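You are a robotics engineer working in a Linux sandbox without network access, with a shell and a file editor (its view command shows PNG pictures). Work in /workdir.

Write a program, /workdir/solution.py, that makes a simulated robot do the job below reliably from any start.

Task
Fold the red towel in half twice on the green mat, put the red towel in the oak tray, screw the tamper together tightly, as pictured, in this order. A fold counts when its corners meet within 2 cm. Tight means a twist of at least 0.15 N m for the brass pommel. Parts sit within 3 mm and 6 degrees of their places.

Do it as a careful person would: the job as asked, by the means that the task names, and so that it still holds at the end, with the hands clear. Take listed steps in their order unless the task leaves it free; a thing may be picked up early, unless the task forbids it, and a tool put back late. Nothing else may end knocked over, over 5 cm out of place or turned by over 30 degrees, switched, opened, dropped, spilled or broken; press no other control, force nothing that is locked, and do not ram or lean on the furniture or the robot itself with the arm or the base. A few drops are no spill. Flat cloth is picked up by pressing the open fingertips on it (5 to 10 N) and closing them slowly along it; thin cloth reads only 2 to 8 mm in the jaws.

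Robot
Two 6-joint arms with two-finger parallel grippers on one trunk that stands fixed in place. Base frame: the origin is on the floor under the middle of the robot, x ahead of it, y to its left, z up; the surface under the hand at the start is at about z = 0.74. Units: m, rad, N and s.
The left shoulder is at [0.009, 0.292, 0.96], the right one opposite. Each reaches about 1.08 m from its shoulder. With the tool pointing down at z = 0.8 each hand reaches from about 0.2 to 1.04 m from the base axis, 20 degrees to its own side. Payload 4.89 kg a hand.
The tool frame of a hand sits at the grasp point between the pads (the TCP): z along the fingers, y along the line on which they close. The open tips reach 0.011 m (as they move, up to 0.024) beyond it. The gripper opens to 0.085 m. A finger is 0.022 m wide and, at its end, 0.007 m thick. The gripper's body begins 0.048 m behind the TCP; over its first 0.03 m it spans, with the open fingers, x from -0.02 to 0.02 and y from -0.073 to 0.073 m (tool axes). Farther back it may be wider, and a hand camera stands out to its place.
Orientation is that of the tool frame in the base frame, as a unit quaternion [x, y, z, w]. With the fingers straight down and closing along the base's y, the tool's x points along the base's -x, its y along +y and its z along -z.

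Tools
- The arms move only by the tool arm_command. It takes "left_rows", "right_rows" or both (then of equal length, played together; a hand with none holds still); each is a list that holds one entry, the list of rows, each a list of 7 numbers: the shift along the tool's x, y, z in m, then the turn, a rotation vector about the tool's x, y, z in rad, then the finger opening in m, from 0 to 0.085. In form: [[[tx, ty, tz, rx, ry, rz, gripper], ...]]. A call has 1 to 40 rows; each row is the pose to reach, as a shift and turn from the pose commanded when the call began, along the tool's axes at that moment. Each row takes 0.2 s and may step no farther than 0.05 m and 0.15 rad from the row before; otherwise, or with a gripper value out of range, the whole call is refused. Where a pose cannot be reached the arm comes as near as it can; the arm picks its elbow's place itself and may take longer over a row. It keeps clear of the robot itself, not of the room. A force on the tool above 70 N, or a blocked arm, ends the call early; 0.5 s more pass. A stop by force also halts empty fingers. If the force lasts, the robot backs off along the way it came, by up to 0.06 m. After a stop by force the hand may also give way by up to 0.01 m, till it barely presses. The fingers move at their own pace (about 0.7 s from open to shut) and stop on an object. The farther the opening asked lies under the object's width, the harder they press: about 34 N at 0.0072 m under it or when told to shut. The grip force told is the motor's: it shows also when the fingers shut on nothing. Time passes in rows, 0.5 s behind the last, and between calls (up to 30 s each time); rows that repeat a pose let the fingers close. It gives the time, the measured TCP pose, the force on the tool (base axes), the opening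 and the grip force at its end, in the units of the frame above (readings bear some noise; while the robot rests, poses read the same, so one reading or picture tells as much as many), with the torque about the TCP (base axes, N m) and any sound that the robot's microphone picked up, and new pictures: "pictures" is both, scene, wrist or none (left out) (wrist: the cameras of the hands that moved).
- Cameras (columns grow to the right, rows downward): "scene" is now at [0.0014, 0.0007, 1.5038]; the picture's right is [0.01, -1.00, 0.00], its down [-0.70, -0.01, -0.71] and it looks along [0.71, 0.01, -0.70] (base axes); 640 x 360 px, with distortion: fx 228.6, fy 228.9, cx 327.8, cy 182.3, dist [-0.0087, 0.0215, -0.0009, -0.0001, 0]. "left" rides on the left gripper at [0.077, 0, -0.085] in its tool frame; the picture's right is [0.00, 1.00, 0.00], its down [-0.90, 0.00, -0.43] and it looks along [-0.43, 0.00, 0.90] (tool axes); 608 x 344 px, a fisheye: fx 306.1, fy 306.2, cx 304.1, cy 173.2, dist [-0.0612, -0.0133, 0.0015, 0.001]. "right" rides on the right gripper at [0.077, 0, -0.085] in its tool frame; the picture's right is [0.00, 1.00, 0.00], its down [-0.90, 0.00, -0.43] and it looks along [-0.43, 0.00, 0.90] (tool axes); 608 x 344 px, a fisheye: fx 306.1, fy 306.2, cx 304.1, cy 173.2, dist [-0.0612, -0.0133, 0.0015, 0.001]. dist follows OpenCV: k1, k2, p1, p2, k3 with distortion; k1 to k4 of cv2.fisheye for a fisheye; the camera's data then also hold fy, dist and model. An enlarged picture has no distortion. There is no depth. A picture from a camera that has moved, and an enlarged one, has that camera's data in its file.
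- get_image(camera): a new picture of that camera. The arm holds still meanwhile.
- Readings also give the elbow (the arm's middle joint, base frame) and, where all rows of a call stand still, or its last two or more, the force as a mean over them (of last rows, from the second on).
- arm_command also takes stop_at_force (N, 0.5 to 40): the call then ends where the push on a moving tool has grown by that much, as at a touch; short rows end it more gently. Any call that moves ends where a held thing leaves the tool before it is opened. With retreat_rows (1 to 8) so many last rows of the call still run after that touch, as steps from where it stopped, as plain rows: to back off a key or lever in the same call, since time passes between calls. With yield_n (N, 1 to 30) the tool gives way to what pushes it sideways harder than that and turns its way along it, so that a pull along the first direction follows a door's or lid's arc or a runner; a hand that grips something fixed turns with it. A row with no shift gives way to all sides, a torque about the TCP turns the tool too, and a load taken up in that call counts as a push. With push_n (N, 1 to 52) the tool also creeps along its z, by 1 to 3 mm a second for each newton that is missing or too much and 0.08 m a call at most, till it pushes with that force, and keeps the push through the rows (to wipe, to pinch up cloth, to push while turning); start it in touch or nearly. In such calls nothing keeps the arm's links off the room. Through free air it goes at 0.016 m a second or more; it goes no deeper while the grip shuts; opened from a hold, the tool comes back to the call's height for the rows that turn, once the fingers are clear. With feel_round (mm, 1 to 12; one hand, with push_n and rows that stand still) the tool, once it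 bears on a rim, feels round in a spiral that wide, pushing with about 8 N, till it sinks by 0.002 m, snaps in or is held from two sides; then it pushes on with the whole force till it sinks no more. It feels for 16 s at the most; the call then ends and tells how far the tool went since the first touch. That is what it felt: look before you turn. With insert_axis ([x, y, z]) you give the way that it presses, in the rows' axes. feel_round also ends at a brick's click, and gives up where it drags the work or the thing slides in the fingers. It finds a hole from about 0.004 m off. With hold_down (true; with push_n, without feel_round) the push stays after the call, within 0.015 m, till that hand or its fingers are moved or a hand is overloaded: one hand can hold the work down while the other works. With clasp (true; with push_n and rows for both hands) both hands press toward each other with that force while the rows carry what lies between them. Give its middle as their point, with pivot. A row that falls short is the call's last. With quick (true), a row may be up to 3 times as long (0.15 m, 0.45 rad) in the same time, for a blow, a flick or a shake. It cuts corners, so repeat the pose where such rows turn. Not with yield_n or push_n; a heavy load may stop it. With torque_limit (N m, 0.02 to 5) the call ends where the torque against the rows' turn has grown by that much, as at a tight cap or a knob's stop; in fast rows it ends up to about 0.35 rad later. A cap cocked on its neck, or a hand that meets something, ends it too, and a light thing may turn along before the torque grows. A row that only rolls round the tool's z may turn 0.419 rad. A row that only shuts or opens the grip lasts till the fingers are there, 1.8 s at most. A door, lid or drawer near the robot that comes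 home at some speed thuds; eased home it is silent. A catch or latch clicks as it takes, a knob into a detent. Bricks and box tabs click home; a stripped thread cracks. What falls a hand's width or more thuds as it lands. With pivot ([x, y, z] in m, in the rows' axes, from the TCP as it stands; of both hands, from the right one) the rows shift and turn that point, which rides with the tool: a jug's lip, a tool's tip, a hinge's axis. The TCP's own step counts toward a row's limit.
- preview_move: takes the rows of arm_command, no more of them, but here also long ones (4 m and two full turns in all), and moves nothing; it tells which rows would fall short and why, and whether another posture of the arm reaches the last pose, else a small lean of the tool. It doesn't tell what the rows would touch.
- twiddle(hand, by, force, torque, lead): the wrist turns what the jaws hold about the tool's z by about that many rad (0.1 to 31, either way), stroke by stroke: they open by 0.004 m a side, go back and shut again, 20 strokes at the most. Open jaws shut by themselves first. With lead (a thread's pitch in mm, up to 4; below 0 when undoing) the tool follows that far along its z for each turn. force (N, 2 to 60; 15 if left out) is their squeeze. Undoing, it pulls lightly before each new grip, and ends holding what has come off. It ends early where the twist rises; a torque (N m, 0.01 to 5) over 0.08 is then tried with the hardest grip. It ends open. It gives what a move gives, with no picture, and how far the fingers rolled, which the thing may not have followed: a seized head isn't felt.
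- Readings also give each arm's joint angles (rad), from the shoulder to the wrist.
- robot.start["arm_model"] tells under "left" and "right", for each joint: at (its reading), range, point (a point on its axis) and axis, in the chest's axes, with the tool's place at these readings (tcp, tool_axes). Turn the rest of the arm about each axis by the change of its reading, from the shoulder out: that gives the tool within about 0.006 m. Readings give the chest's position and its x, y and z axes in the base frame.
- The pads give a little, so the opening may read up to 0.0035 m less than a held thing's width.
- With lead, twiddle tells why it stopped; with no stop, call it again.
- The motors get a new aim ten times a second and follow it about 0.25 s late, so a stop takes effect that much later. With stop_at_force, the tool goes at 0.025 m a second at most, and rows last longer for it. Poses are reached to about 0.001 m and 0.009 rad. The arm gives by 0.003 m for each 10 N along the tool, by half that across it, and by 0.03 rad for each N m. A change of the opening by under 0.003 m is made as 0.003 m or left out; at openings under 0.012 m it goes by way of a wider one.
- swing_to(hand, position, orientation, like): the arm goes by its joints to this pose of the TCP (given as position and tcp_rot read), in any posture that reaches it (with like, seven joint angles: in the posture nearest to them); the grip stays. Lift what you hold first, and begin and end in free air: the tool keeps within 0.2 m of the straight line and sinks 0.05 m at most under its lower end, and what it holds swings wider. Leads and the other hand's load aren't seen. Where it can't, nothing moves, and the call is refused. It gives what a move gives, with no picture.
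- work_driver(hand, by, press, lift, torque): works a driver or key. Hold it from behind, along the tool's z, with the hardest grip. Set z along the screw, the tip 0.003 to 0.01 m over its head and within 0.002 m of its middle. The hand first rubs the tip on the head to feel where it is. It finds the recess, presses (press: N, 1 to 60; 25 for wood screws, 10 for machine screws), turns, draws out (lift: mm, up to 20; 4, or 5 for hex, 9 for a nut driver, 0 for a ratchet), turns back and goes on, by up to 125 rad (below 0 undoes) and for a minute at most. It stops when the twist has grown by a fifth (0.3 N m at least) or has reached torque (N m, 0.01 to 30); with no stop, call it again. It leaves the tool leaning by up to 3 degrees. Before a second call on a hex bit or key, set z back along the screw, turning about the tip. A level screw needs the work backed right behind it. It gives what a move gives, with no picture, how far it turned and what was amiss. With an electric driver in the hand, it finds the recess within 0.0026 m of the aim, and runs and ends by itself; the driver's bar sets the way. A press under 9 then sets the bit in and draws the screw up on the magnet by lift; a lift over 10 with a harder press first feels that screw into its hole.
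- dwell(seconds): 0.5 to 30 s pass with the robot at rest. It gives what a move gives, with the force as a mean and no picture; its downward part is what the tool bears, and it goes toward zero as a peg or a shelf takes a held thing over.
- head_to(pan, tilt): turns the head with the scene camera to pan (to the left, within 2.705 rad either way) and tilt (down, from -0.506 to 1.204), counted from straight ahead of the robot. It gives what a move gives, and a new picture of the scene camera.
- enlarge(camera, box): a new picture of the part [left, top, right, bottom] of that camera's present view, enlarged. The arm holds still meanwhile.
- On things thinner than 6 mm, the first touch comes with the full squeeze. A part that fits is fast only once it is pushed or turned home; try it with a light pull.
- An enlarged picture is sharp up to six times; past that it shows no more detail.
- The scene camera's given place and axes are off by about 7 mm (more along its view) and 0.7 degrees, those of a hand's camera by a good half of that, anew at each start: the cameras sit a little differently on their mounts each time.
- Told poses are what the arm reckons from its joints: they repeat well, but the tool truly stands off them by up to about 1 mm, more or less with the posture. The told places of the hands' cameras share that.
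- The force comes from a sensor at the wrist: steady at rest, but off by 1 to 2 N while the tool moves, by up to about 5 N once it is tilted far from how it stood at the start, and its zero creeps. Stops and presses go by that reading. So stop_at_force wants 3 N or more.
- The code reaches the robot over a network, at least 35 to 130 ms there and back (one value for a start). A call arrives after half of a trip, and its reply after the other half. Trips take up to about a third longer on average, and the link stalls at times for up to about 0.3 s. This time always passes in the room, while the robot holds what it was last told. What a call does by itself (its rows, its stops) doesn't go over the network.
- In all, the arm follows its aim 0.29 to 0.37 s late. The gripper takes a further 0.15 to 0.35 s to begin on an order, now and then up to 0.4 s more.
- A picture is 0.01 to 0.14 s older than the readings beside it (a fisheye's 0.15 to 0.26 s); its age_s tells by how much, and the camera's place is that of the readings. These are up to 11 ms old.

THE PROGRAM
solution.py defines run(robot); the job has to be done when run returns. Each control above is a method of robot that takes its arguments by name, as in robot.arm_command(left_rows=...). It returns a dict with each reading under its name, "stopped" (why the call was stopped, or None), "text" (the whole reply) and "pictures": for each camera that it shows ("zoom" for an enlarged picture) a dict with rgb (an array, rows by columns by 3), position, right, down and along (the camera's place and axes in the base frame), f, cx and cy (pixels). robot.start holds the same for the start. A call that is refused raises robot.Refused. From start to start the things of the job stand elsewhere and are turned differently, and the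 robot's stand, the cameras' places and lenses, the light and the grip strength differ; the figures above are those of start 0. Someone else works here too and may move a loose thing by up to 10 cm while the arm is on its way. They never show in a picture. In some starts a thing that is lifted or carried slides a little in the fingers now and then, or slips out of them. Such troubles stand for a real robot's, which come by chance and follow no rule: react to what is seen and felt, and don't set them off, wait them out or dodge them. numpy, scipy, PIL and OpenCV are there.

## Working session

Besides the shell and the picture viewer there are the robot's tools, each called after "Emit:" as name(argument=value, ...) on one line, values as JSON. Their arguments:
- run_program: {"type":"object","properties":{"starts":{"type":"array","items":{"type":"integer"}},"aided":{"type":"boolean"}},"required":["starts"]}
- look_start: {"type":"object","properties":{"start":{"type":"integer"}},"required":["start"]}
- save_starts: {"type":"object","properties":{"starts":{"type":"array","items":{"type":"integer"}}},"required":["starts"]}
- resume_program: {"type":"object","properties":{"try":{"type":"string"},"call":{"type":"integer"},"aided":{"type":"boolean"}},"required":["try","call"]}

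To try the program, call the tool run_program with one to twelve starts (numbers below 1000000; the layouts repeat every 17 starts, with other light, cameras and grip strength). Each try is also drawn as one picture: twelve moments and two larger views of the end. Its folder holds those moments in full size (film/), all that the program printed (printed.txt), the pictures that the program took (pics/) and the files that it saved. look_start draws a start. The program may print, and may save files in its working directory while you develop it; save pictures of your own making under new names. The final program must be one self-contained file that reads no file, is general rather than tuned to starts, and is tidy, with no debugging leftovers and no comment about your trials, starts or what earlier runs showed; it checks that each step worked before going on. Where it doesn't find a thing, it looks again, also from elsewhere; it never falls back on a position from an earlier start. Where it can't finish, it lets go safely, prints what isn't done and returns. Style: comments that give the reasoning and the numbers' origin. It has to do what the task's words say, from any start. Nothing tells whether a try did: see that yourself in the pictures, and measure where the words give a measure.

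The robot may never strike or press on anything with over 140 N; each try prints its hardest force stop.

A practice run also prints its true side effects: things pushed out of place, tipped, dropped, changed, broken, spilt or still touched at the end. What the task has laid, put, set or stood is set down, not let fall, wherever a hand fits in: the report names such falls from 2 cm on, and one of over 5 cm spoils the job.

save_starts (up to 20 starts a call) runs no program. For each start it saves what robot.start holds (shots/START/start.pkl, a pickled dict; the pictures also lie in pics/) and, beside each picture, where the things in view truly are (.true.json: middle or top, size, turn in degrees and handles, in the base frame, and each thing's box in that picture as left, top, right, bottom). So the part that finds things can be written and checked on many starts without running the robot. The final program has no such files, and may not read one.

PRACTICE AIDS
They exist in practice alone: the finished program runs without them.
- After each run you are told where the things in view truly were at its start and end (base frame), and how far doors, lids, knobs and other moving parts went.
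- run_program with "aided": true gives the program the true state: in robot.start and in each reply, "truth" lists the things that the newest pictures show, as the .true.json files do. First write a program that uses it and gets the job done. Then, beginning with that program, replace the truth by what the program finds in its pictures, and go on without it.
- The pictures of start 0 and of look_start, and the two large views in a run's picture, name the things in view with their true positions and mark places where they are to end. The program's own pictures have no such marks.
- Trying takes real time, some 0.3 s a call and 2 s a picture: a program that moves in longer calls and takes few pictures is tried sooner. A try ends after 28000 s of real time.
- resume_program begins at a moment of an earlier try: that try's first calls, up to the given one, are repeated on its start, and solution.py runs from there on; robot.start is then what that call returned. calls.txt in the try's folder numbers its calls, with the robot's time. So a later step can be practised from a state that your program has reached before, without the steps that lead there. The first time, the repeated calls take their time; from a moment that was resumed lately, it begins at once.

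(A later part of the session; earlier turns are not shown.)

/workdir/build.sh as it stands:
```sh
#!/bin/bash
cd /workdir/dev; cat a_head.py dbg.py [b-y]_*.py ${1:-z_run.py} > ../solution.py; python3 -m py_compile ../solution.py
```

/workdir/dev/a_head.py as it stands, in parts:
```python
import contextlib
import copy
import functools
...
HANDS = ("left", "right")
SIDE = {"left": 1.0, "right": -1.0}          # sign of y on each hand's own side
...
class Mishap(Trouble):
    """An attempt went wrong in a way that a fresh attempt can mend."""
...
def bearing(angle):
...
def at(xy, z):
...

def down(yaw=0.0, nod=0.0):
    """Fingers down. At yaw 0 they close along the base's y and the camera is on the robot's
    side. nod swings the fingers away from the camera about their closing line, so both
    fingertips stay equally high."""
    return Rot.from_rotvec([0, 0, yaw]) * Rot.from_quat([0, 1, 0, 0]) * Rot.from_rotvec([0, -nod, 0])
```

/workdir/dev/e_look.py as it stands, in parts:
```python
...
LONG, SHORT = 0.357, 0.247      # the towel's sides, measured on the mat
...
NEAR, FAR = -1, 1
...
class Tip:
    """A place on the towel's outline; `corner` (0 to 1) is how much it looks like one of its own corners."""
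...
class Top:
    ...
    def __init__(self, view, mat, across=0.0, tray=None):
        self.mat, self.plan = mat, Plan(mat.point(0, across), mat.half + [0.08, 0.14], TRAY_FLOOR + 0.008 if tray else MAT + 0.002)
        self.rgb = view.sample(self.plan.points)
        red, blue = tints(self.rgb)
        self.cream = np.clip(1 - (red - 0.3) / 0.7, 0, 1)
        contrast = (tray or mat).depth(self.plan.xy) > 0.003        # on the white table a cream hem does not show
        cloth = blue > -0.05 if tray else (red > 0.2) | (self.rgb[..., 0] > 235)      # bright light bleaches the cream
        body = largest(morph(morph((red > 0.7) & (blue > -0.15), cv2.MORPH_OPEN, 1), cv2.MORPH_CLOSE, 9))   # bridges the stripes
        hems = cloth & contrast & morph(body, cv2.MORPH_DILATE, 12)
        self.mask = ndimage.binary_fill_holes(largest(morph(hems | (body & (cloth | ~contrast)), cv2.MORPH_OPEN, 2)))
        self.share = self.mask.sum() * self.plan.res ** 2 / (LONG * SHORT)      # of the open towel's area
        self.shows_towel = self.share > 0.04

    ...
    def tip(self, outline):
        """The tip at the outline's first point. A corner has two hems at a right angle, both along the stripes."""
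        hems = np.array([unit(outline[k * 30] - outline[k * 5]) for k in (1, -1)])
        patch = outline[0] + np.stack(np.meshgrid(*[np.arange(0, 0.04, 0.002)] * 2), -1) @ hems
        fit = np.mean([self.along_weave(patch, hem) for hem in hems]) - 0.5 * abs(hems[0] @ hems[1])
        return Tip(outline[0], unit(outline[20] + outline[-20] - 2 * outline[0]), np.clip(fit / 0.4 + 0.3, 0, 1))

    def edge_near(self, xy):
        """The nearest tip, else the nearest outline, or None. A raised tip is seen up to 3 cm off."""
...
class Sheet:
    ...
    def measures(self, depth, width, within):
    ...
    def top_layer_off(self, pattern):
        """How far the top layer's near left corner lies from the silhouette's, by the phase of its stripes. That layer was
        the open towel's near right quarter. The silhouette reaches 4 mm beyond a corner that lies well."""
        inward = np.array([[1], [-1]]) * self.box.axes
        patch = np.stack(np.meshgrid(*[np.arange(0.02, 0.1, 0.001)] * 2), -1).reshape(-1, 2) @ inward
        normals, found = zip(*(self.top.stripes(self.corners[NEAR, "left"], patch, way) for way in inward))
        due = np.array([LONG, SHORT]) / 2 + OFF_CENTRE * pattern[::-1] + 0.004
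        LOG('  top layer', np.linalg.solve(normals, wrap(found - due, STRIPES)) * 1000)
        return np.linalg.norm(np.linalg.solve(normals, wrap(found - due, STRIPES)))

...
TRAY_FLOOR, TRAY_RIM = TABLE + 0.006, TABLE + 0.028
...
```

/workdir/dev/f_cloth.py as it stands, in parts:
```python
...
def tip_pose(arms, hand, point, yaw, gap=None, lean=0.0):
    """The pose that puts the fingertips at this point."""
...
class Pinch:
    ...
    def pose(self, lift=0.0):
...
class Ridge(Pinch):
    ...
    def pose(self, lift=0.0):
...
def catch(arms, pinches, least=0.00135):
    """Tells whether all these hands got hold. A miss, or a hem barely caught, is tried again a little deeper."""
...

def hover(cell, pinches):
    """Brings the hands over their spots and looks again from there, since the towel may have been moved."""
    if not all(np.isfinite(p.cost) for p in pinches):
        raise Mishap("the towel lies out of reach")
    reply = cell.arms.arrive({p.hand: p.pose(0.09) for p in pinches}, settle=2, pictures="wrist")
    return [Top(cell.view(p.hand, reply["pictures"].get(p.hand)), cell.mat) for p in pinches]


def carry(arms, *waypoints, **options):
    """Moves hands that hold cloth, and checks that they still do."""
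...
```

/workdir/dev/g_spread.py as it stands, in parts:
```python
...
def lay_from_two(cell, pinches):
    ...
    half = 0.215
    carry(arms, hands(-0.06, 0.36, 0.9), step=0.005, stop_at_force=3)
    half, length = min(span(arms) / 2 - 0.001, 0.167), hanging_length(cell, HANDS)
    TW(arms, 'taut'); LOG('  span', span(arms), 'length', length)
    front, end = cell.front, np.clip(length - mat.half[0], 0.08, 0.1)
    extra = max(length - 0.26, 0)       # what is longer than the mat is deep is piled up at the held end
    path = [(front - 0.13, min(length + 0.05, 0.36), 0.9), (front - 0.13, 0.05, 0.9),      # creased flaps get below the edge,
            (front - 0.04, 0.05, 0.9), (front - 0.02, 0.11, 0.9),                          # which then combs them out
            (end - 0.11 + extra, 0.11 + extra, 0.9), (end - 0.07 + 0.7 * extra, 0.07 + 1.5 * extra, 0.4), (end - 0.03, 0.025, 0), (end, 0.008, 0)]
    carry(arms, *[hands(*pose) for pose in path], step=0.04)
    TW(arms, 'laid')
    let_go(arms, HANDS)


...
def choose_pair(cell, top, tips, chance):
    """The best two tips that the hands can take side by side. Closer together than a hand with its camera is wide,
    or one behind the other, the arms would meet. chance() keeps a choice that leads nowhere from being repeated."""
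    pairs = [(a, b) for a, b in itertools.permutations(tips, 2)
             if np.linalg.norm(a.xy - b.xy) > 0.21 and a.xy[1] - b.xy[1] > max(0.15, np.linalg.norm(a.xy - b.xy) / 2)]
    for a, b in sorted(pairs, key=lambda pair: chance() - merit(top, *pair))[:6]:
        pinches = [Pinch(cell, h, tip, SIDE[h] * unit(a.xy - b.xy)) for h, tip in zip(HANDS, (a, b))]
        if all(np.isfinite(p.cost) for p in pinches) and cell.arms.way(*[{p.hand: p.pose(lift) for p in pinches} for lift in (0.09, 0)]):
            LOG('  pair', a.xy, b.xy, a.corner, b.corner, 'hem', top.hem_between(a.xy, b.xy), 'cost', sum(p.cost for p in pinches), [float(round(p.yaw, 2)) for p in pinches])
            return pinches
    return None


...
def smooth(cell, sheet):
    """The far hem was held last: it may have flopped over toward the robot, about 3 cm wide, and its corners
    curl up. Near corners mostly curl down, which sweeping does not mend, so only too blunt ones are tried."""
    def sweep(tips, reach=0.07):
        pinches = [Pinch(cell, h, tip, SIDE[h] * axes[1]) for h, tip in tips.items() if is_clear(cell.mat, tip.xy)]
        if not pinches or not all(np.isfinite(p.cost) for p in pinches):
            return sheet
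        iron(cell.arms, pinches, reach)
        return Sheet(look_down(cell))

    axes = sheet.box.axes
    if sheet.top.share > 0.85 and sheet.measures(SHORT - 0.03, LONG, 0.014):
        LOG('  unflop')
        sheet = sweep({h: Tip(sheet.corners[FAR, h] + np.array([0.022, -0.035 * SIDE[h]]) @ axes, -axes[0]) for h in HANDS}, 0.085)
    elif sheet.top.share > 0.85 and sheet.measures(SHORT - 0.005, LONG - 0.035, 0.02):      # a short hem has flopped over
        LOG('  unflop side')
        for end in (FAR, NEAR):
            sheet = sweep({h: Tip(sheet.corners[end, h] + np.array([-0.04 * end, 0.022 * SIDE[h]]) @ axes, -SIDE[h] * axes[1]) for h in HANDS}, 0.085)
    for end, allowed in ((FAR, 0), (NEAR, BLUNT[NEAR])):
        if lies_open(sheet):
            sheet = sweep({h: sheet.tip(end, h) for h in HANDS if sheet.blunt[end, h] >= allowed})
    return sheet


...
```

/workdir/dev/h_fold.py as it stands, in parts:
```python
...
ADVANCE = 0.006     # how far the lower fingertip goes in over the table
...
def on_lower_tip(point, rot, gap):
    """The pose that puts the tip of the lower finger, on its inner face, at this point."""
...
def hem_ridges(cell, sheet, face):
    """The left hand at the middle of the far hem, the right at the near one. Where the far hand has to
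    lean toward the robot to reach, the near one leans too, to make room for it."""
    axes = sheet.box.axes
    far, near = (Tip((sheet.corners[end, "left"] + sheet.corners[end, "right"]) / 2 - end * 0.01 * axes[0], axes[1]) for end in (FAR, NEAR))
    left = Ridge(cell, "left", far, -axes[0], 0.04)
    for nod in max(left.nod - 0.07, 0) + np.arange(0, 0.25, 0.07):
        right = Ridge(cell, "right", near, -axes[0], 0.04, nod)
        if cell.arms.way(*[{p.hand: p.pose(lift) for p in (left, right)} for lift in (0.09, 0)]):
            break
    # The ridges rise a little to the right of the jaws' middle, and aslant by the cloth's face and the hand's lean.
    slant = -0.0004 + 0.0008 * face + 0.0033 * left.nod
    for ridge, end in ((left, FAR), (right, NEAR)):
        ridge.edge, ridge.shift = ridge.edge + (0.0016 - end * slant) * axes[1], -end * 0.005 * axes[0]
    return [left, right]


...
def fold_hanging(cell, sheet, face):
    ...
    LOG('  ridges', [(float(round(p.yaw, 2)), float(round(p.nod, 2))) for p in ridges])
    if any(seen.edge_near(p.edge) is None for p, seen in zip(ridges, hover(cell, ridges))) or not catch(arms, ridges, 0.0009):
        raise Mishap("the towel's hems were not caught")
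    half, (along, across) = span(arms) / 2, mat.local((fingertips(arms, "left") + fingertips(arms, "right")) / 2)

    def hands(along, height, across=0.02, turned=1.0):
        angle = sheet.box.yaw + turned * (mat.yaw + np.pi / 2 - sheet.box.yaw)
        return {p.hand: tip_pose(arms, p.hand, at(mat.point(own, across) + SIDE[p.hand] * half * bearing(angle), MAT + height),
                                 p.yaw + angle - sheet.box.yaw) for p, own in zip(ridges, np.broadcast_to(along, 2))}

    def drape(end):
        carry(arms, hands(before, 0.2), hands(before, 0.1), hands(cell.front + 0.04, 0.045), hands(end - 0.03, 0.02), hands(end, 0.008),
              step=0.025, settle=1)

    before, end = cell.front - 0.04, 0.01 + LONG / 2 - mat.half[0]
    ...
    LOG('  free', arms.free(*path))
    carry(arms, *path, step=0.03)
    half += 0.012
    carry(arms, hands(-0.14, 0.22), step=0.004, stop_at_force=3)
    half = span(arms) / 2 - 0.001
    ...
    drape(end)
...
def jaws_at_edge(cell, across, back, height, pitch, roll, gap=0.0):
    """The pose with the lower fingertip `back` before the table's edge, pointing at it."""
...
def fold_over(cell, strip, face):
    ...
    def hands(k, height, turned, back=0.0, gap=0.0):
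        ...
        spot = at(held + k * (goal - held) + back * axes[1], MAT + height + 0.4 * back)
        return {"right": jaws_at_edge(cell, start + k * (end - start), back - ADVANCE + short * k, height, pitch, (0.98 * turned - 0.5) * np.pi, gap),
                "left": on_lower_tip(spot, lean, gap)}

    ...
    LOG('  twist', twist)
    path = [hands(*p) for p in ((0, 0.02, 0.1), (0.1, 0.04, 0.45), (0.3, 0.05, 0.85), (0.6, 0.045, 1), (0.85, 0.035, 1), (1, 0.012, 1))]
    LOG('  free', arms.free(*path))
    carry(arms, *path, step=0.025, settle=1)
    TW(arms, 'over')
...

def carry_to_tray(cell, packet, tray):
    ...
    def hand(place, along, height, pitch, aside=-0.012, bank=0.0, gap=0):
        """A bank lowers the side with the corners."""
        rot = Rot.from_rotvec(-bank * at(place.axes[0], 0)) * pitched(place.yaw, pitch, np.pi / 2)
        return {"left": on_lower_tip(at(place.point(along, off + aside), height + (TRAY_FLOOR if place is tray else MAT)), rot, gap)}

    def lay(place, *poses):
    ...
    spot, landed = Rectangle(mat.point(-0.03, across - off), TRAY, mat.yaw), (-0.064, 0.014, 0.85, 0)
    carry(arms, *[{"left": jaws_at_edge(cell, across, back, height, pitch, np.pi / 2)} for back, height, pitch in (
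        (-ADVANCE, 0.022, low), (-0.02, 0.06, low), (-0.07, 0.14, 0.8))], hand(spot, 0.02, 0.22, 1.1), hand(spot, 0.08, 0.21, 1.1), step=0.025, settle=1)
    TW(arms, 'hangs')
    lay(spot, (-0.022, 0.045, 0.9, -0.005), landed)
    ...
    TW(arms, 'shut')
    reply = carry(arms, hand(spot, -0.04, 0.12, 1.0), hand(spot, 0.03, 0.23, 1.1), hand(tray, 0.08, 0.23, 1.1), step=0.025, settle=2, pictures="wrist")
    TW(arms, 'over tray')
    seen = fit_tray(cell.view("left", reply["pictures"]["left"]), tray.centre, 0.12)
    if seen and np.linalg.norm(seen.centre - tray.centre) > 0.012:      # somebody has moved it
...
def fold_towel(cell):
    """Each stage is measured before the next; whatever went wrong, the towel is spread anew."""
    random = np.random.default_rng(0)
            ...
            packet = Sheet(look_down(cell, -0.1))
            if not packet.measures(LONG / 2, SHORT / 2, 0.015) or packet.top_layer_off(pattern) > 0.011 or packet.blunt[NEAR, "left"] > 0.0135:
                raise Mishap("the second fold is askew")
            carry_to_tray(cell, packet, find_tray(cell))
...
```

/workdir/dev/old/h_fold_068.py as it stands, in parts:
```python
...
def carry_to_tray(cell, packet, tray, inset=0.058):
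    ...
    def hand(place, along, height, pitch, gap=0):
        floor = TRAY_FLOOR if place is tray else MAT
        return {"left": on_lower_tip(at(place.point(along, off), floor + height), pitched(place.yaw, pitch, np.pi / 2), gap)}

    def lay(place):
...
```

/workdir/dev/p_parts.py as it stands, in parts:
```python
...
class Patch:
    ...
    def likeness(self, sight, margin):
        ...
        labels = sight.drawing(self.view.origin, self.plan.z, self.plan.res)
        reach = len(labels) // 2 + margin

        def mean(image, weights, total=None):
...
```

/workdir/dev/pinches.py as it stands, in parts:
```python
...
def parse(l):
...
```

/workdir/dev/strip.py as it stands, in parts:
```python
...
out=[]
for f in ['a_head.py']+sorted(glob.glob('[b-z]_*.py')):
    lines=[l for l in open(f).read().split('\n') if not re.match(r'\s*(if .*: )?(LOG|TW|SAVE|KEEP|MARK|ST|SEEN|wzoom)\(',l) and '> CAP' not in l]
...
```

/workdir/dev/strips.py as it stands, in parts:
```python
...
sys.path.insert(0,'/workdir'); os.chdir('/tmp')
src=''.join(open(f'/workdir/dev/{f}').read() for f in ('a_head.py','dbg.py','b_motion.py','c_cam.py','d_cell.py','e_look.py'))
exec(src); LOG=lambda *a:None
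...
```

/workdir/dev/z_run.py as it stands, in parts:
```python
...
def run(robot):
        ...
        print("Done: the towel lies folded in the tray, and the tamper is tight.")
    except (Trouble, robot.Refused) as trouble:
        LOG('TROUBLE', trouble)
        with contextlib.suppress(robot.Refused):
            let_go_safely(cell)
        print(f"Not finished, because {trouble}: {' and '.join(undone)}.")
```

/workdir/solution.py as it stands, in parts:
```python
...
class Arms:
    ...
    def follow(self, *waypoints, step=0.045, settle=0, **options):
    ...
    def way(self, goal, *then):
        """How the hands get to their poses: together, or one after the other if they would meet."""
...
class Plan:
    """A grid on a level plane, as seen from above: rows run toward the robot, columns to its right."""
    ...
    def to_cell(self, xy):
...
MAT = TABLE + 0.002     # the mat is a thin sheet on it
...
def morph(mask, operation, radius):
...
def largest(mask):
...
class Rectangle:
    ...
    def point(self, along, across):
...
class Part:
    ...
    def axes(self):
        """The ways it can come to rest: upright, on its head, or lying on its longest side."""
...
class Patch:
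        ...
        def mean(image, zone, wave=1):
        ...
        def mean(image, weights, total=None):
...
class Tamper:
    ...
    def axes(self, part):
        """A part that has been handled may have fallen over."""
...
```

```bash
cd /workdir/dev; python3 - <<'E'
def sub(f,*pairs):
    s=open(f).read()
    for a,b in pairs:
        assert s.count(a)==1,(f,a,s.count(a))
        s=s.replace(a,b)
    open(f,'w').write(s)
sub('a_head.py',('import contextlib\n','''"""Folds the red towel twice on the green mat, lays it in the oak tray and screws the tamper together.

The hands first survey the mat, which also shows how their cameras truly sit. The towel is spread until it
measures as an open one, folded while it hangs from both hands, folded over once more on the mat and laid in
the tray. The tamper is then built on the emptied mat: collar, walnut grip and pommel go over the disc's stud,
and the pommel is tightened while the left hand holds the collar. Each stage is checked by sight or touch
and done anew if it went wrong. Units are m, rad, N and s, in the base frame.
"""
import contextlib
'''))
sub('h_fold.py',
('''            if not packet.measures(LONG / 2, SHORT / 2, 0.015) or packet.top_layer_off(pattern) > 0.011 or packet.blunt[NEAR, "left"] > 0.0135:
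''','''            if (not packet.measures(LONG / 2, SHORT / 2, 0.015) or packet.top_layer_off(pattern) > 0.011
                    or packet.blunt[NEAR, "left"] > 0.014):
'''),
('''    """Each stage is measured before the next; whatever went wrong, the towel is spread anew."""''',
'''    """Each stage is measured before the next; whatever went wrong, the towel is spread anew. Only the top layer
    and the silhouette show, so the limits lie well inside the 2 cm within which the corners have to meet."""'''),
('''        return {p.hand: tip_pose(arms, p.hand, at(mat.point(own, across) + SIDE[p.hand] * half * bearing(angle), MAT + height),
                                 p.yaw + angle - sheet.box.yaw) for p, own in zip(ridges, np.broadcast_to(along, 2))}
''','''        spots = mat.point(along, across) + np.outer([half, -half], bearing(angle))
        return {p.hand: tip_pose(arms, p.hand, at(spot, MAT + height), p.yaw + angle - sheet.box.yaw)
                for p, spot in zip(ridges, spots)}
'''),
('''        carry(arms, hands(before, 0.2), hands(before, 0.1), hands(cell.front + 0.04, 0.045), hands(end - 0.03, 0.02), hands(end, 0.008),
              step=0.025, settle=1)
''','''        """Down before the table and up over its edge, which combs the two layers out behind the hands."""
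        carry(arms, hands(before, 0.2), hands(before, 0.1), hands(cell.front + 0.04, 0.045), hands(end - 0.03, 0.02),
              hands(end, 0.008), step=0.025, settle=1)
'''),
('''    half += 0.012
''','''    half += 0.012       # apart until the crease is taut
'''),
('''    far, near = (Tip((sheet.corners[end, "left"] + sheet.corners[end, "right"]) / 2 - end * 0.01 * axes[0], axes[1]) for end in (FAR, NEAR))
''','''    far, near = (Tip(np.mean([sheet.corners[end, h] for h in HANDS], 0) - end * 0.01 * axes[0], axes[1])
                 for end in (FAR, NEAR))
'''),
('''    if any(seen.edge_near(p.edge) is None for p, seen in zip(ridges, hover(cell, ridges))) or not catch(arms, ridges, 0.0009):
        raise''','''    if any(seen.edge_near(p.edge) is None for p, seen in zip(ridges, hover(cell, ridges))):
        raise Mishap("the towel is not where it was")
    if not catch(arms, ridges, 0.0009):
        raise'''),
('''        return {"right": jaws_at_edge(cell, start + k * (end - start), back - ADVANCE + short * k, height, pitch, (0.98 * turned - 0.5) * np.pi, gap),
''','''        roll = (0.98 * turned - 0.5) * np.pi
        return {"right": jaws_at_edge(cell, start + k * (end - start), back - ADVANCE + short * k, height, pitch, roll, gap),
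'''),
('''    path = [hands(*p) for p in ((0, 0.02, 0.1), (0.1, 0.04, 0.45), (0.3, 0.05, 0.85), (0.6, 0.045, 1), (0.85, 0.035, 1), (1, 0.012, 1))]
''','''    path = [hands(*p) for p in ((0, 0.02, 0.1), (0.1, 0.04, 0.45), (0.3, 0.05, 0.85), (0.6, 0.045, 1), (0.85, 0.035, 1),
                                (1, 0.012, 1))]
'''),
('''        return {"left": on_lower_tip(at(place.point(along, off + aside), height + (TRAY_FLOOR if place is tray else MAT)), rot, gap)}
''','''        floor = TRAY_FLOOR if place is tray else MAT
        return {"left": on_lower_tip(at(place.point(along, off + aside), floor + height), rot, gap)}
'''),
('''    carry(arms, *[{"left": jaws_at_edge(cell, across, back, height, pitch, np.pi / 2)} for back, height, pitch in (
        (-ADVANCE, 0.022, low), (-0.02, 0.06, low), (-0.07, 0.14, 0.8))], hand(spot, 0.02, 0.22, 1.1), hand(spot, 0.08, 0.21, 1.1), step=0.025, settle=1)
''','''    rise = [{"left": jaws_at_edge(cell, across, back, height, pitch, np.pi / 2)}
            for back, height, pitch in ((-ADVANCE, 0.022, low), (-0.02, 0.06, low), (-0.07, 0.14, 0.8))]
    carry(arms, *rise, hand(spot, 0.02, 0.22, 1.1), hand(spot, 0.08, 0.21, 1.1), step=0.025, settle=1)
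'''),
('''    reply = carry(arms, hand(spot, -0.04, 0.12, 1.0), hand(spot, 0.03, 0.23, 1.1), hand(tray, 0.08, 0.23, 1.1), step=0.025, settle=2, pictures="wrist")
''','''    reply = carry(arms, hand(spot, -0.04, 0.12, 1.0), hand(spot, 0.03, 0.23, 1.1), hand(tray, 0.08, 0.23, 1.1),
                  step=0.025, settle=2, pictures="wrist")
'''),
)
sub('z_run.py',
('''    except (Trouble, robot.Refused) as trouble:
''','''    except Exception as trouble:        # a refused call or anything unforeseen must not leave the hands on the work either
'''),
('''        print(f"Not finished, because {trouble}: {' and '.join(undone)}.")''','''        print(f"Not finished ({trouble}): {' and '.join(undone)}.")'''),
)
sub('e_look.py',
('''        self.mat, self.plan = mat, Plan(mat.point(0, across), mat.half + [0.08, 0.14], TRAY_FLOOR + 0.008 if tray else MAT + 0.002)
''','''        self.mat = mat
        self.plan = Plan(mat.point(0, across), mat.half + [0.08, 0.14], TRAY_FLOOR + 0.008 if tray else MAT + 0.002)
'''),
)
sub('g_spread.py',
('''        sheet = sweep({h: Tip(sheet.corners[FAR, h] + np.array([0.022, -0.035 * SIDE[h]]) @ axes, -axes[0]) for h in HANDS}, 0.085)
''','''        sheet = sweep({h: Tip(sheet.corners[FAR, h] + np.array([0.022, -0.035 * SIDE[h]]) @ axes, -axes[0])
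                       for h in HANDS}, 0.085)
'''),
('''            sheet = sweep({h: Tip(sheet.corners[end, h] + np.array([-0.04 * end, 0.022 * SIDE[h]]) @ axes, -SIDE[h] * axes[1]) for h in HANDS}, 0.085)
''','''            sheet = sweep({h: Tip(sheet.corners[end, h] + np.array([-0.04 * end, 0.022 * SIDE[h]]) @ axes, -SIDE[h] * axes[1])
                           for h in HANDS}, 0.085)
'''),
('''        if all(np.isfinite(p.cost) for p in pinches) and cell.arms.way(*[{p.hand: p.pose(lift) for p in pinches} for lift in (0.09, 0)]):
''','''        if all(np.isfinite(p.cost) for p in pinches) and side_by_side(cell.arms, pinches):
'''),
('''(end - 0.11 + extra, 0.11 + extra, 0.9), (end - 0.07 + 0.7 * extra, 0.07 + 1.5 * extra, 0.4), (end - 0.03, 0.025, 0), (end, 0.008, 0)]''',
'''(end - 0.11 + extra, 0.11 + extra, 0.9), (end - 0.07 + 0.7 * extra, 0.07 + 1.5 * extra, 0.4),
            (end - 0.03, 0.025, 0), (end, 0.008, 0)]'''),
)
sub('h_fold.py',('''        if cell.arms.way(*[{p.hand: p.pose(lift) for p in (left, right)} for lift in (0.09, 0)]):''','''        if side_by_side(cell.arms, [left, right]):'''))
sub('f_cloth.py',('''def hover(cell, pinches):''','''def side_by_side(arms, pinches):
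    """Whether the hands can get over these spots and go down on them without meeting."""
    return arms.way(*[{p.hand: p.pose(lift) for p in pinches} for lift in (0.09, 0)]) is not None


def hover(cell, pinches):'''))
E
python3 strip.py; awk 'length>128{print FNR": "$0}' ../solution.py; python3 - <<'E'
import ast,builtins,symtable
src=open('/workdir/solution.py').read(); t=ast.parse(src)
ns={}; exec(src,ns)
def walk(st):
    for s in st.get_symbols():
        if s.is_global() and s.is_referenced() and s.get_name() not in ns and not hasattr(builtins,s.get_name()): print('UNDEFINED',s.get_name(),st.get_name())
    for c in st.get_children(): walk(c)
walk(symtable.symtable(src,'s','exec'))
import re,collections
names=[n.name for n in ast.walk(t) if isinstance(n,(ast.FunctionDef,ast.ClassDef))]+[k for k in ns if k.isupper()]
for n in names:
    if len(re.findall(r'\b'+n+r'\b',src))<2: print('unused',n)
for f in ast.walk(t):
    if isinstance(f,ast.FunctionDef):
        st={n.id for n in ast.walk(f) if isinstance(n,ast.Name) and isinstance(n.ctx,ast.Store)}|{a.arg for a in f.args.args}; ld={n.id for n in ast.walk(f) if isinstance(n,ast.Name) and isinstance(n.ctx,ast.Load)}
        if st-ld-{'_','self'}: print(f.name,st-ld)
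E
```

```text
1855 lines; longest 140 over 130: 2 over 120: 30
490:         body = largest(morph(morph((red > 0.7) & (blue > -0.15), cv2.MORPH_OPEN, 1), cv2.MORPH_CLOSE, 9))   # bridges the stripes
589:         patch = np.stack(np.meshgrid(np.arange(-0.1, 0.1, 0.002), np.arange(-0.15, 0.15, 0.002)), -1).reshape(-1, 2) @ self.box.axes
810:     arms.follow(*[{p.hand: (arms.pos[p.hand] + lift, None, reach - 0.005) for p in pinches}       # well up, in case cloth clings
1382:             window = cv2.getRectSubPix(np.ascontiguousarray(image), (2 * reach + 1,) * 2, tuple(map(float, self.plan.to_cell(sight.point))))
```

```bash
cd /workdir/dev; python3 - <<'E'
def sub(f,*pairs):
    s=open(f).read()
    for a,b in pairs:
        assert s.count(a)==1,(f,a,s.count(a))
        s=s.replace(a,b)
    open(f,'w').write(s)
sub('e_look.py',
('''        body = largest(morph(morph((red > 0.7) & (blue > -0.15), cv2.MORPH_OPEN, 1), cv2.MORPH_CLOSE, 9))   # bridges the stripes
''','''        squares = morph((red > 0.7) & (blue > -0.15), cv2.MORPH_OPEN, 1)
        body = largest(morph(squares, cv2.MORPH_CLOSE, 9))      # bridges the stripes
'''),
('''        patch = np.stack(np.meshgrid(np.arange(-0.1, 0.1, 0.002), np.arange(-0.15, 0.15, 0.002)), -1).reshape(-1, 2) @ self.box.axes
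''','''        patch = grid(np.arange(-0.1, 0.1, 0.002), np.arange(-0.15, 0.15, 0.002)) @ self.box.axes
'''),
('''np.stack(np.meshgrid(*[np.arange(0.02, 0.1, 0.001)] * 2), -1).reshape(-1, 2) @ inward''','''grid(*[np.arange(0.02, 0.1, 0.001)] * 2) @ inward'''),
('''np.stack(np.meshgrid(*[np.arange(0, 0.04, 0.002)] * 2), -1) @ hems''','''grid(*[np.arange(0, 0.04, 0.002)] * 2) @ hems'''),
)
sub('a_head.py',('''def down(yaw''','''def grid(xs, ys):
    return np.stack(np.meshgrid(xs, ys), -1).reshape(-1, 2)


def down(yaw'''))
sub('f_cloth.py',('''    arms.follow(*[{p.hand: (arms.pos[p.hand] + lift, None, reach - 0.005) for p in pinches}       # well up, in case cloth clings
                  for lift in ([0, 0, 0.05], [-0.04, 0, 0.15])])''','''    arms.follow(*[{p.hand: (arms.pos[p.hand] + lift, None, reach - 0.005) for p in pinches}
                  for lift in ([0, 0, 0.05], [-0.04, 0, 0.15])])        # well up, in case cloth clings'''))
sub('p_parts.py',('''            window = cv2.getRectSubPix(np.ascontiguousarray(image), (2 * reach + 1,) * 2, tuple(map(float, self.plan.to_cell(sight.point))))
''','''            window = cv2.getRectSubPix(np.ascontiguousarray(image), (2 * reach + 1,) * 2, middle)
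'''),('''        reach = len(labels) // 2 + margin
''','''        reach, middle = len(labels) // 2 + margin, tuple(map(float, self.plan.to_cell(sight.point)))
'''))
E
python3 strip.py; cp ../solution.py old/final1.py; cd ..; python3 dev/reg19.py | tail -3
```

```text
1860 lines; longest 127 over 130: 0 over 120: 26
66 074_172  [-9,-2] 10 4 [173,180] [121,127] [[-3,-3],[-5,-12],[3,4],[60,-12]]
69 069_148  [4,0] 4 7 [179,177] [131,132] [[13,-8],[8,-5],[6,-6],[37,-68]]
84 074_163  [4,19] 20 28 [134,93] [204,130] [[-12,-19],[33,-62],[46,-68],[44,-81]]
```

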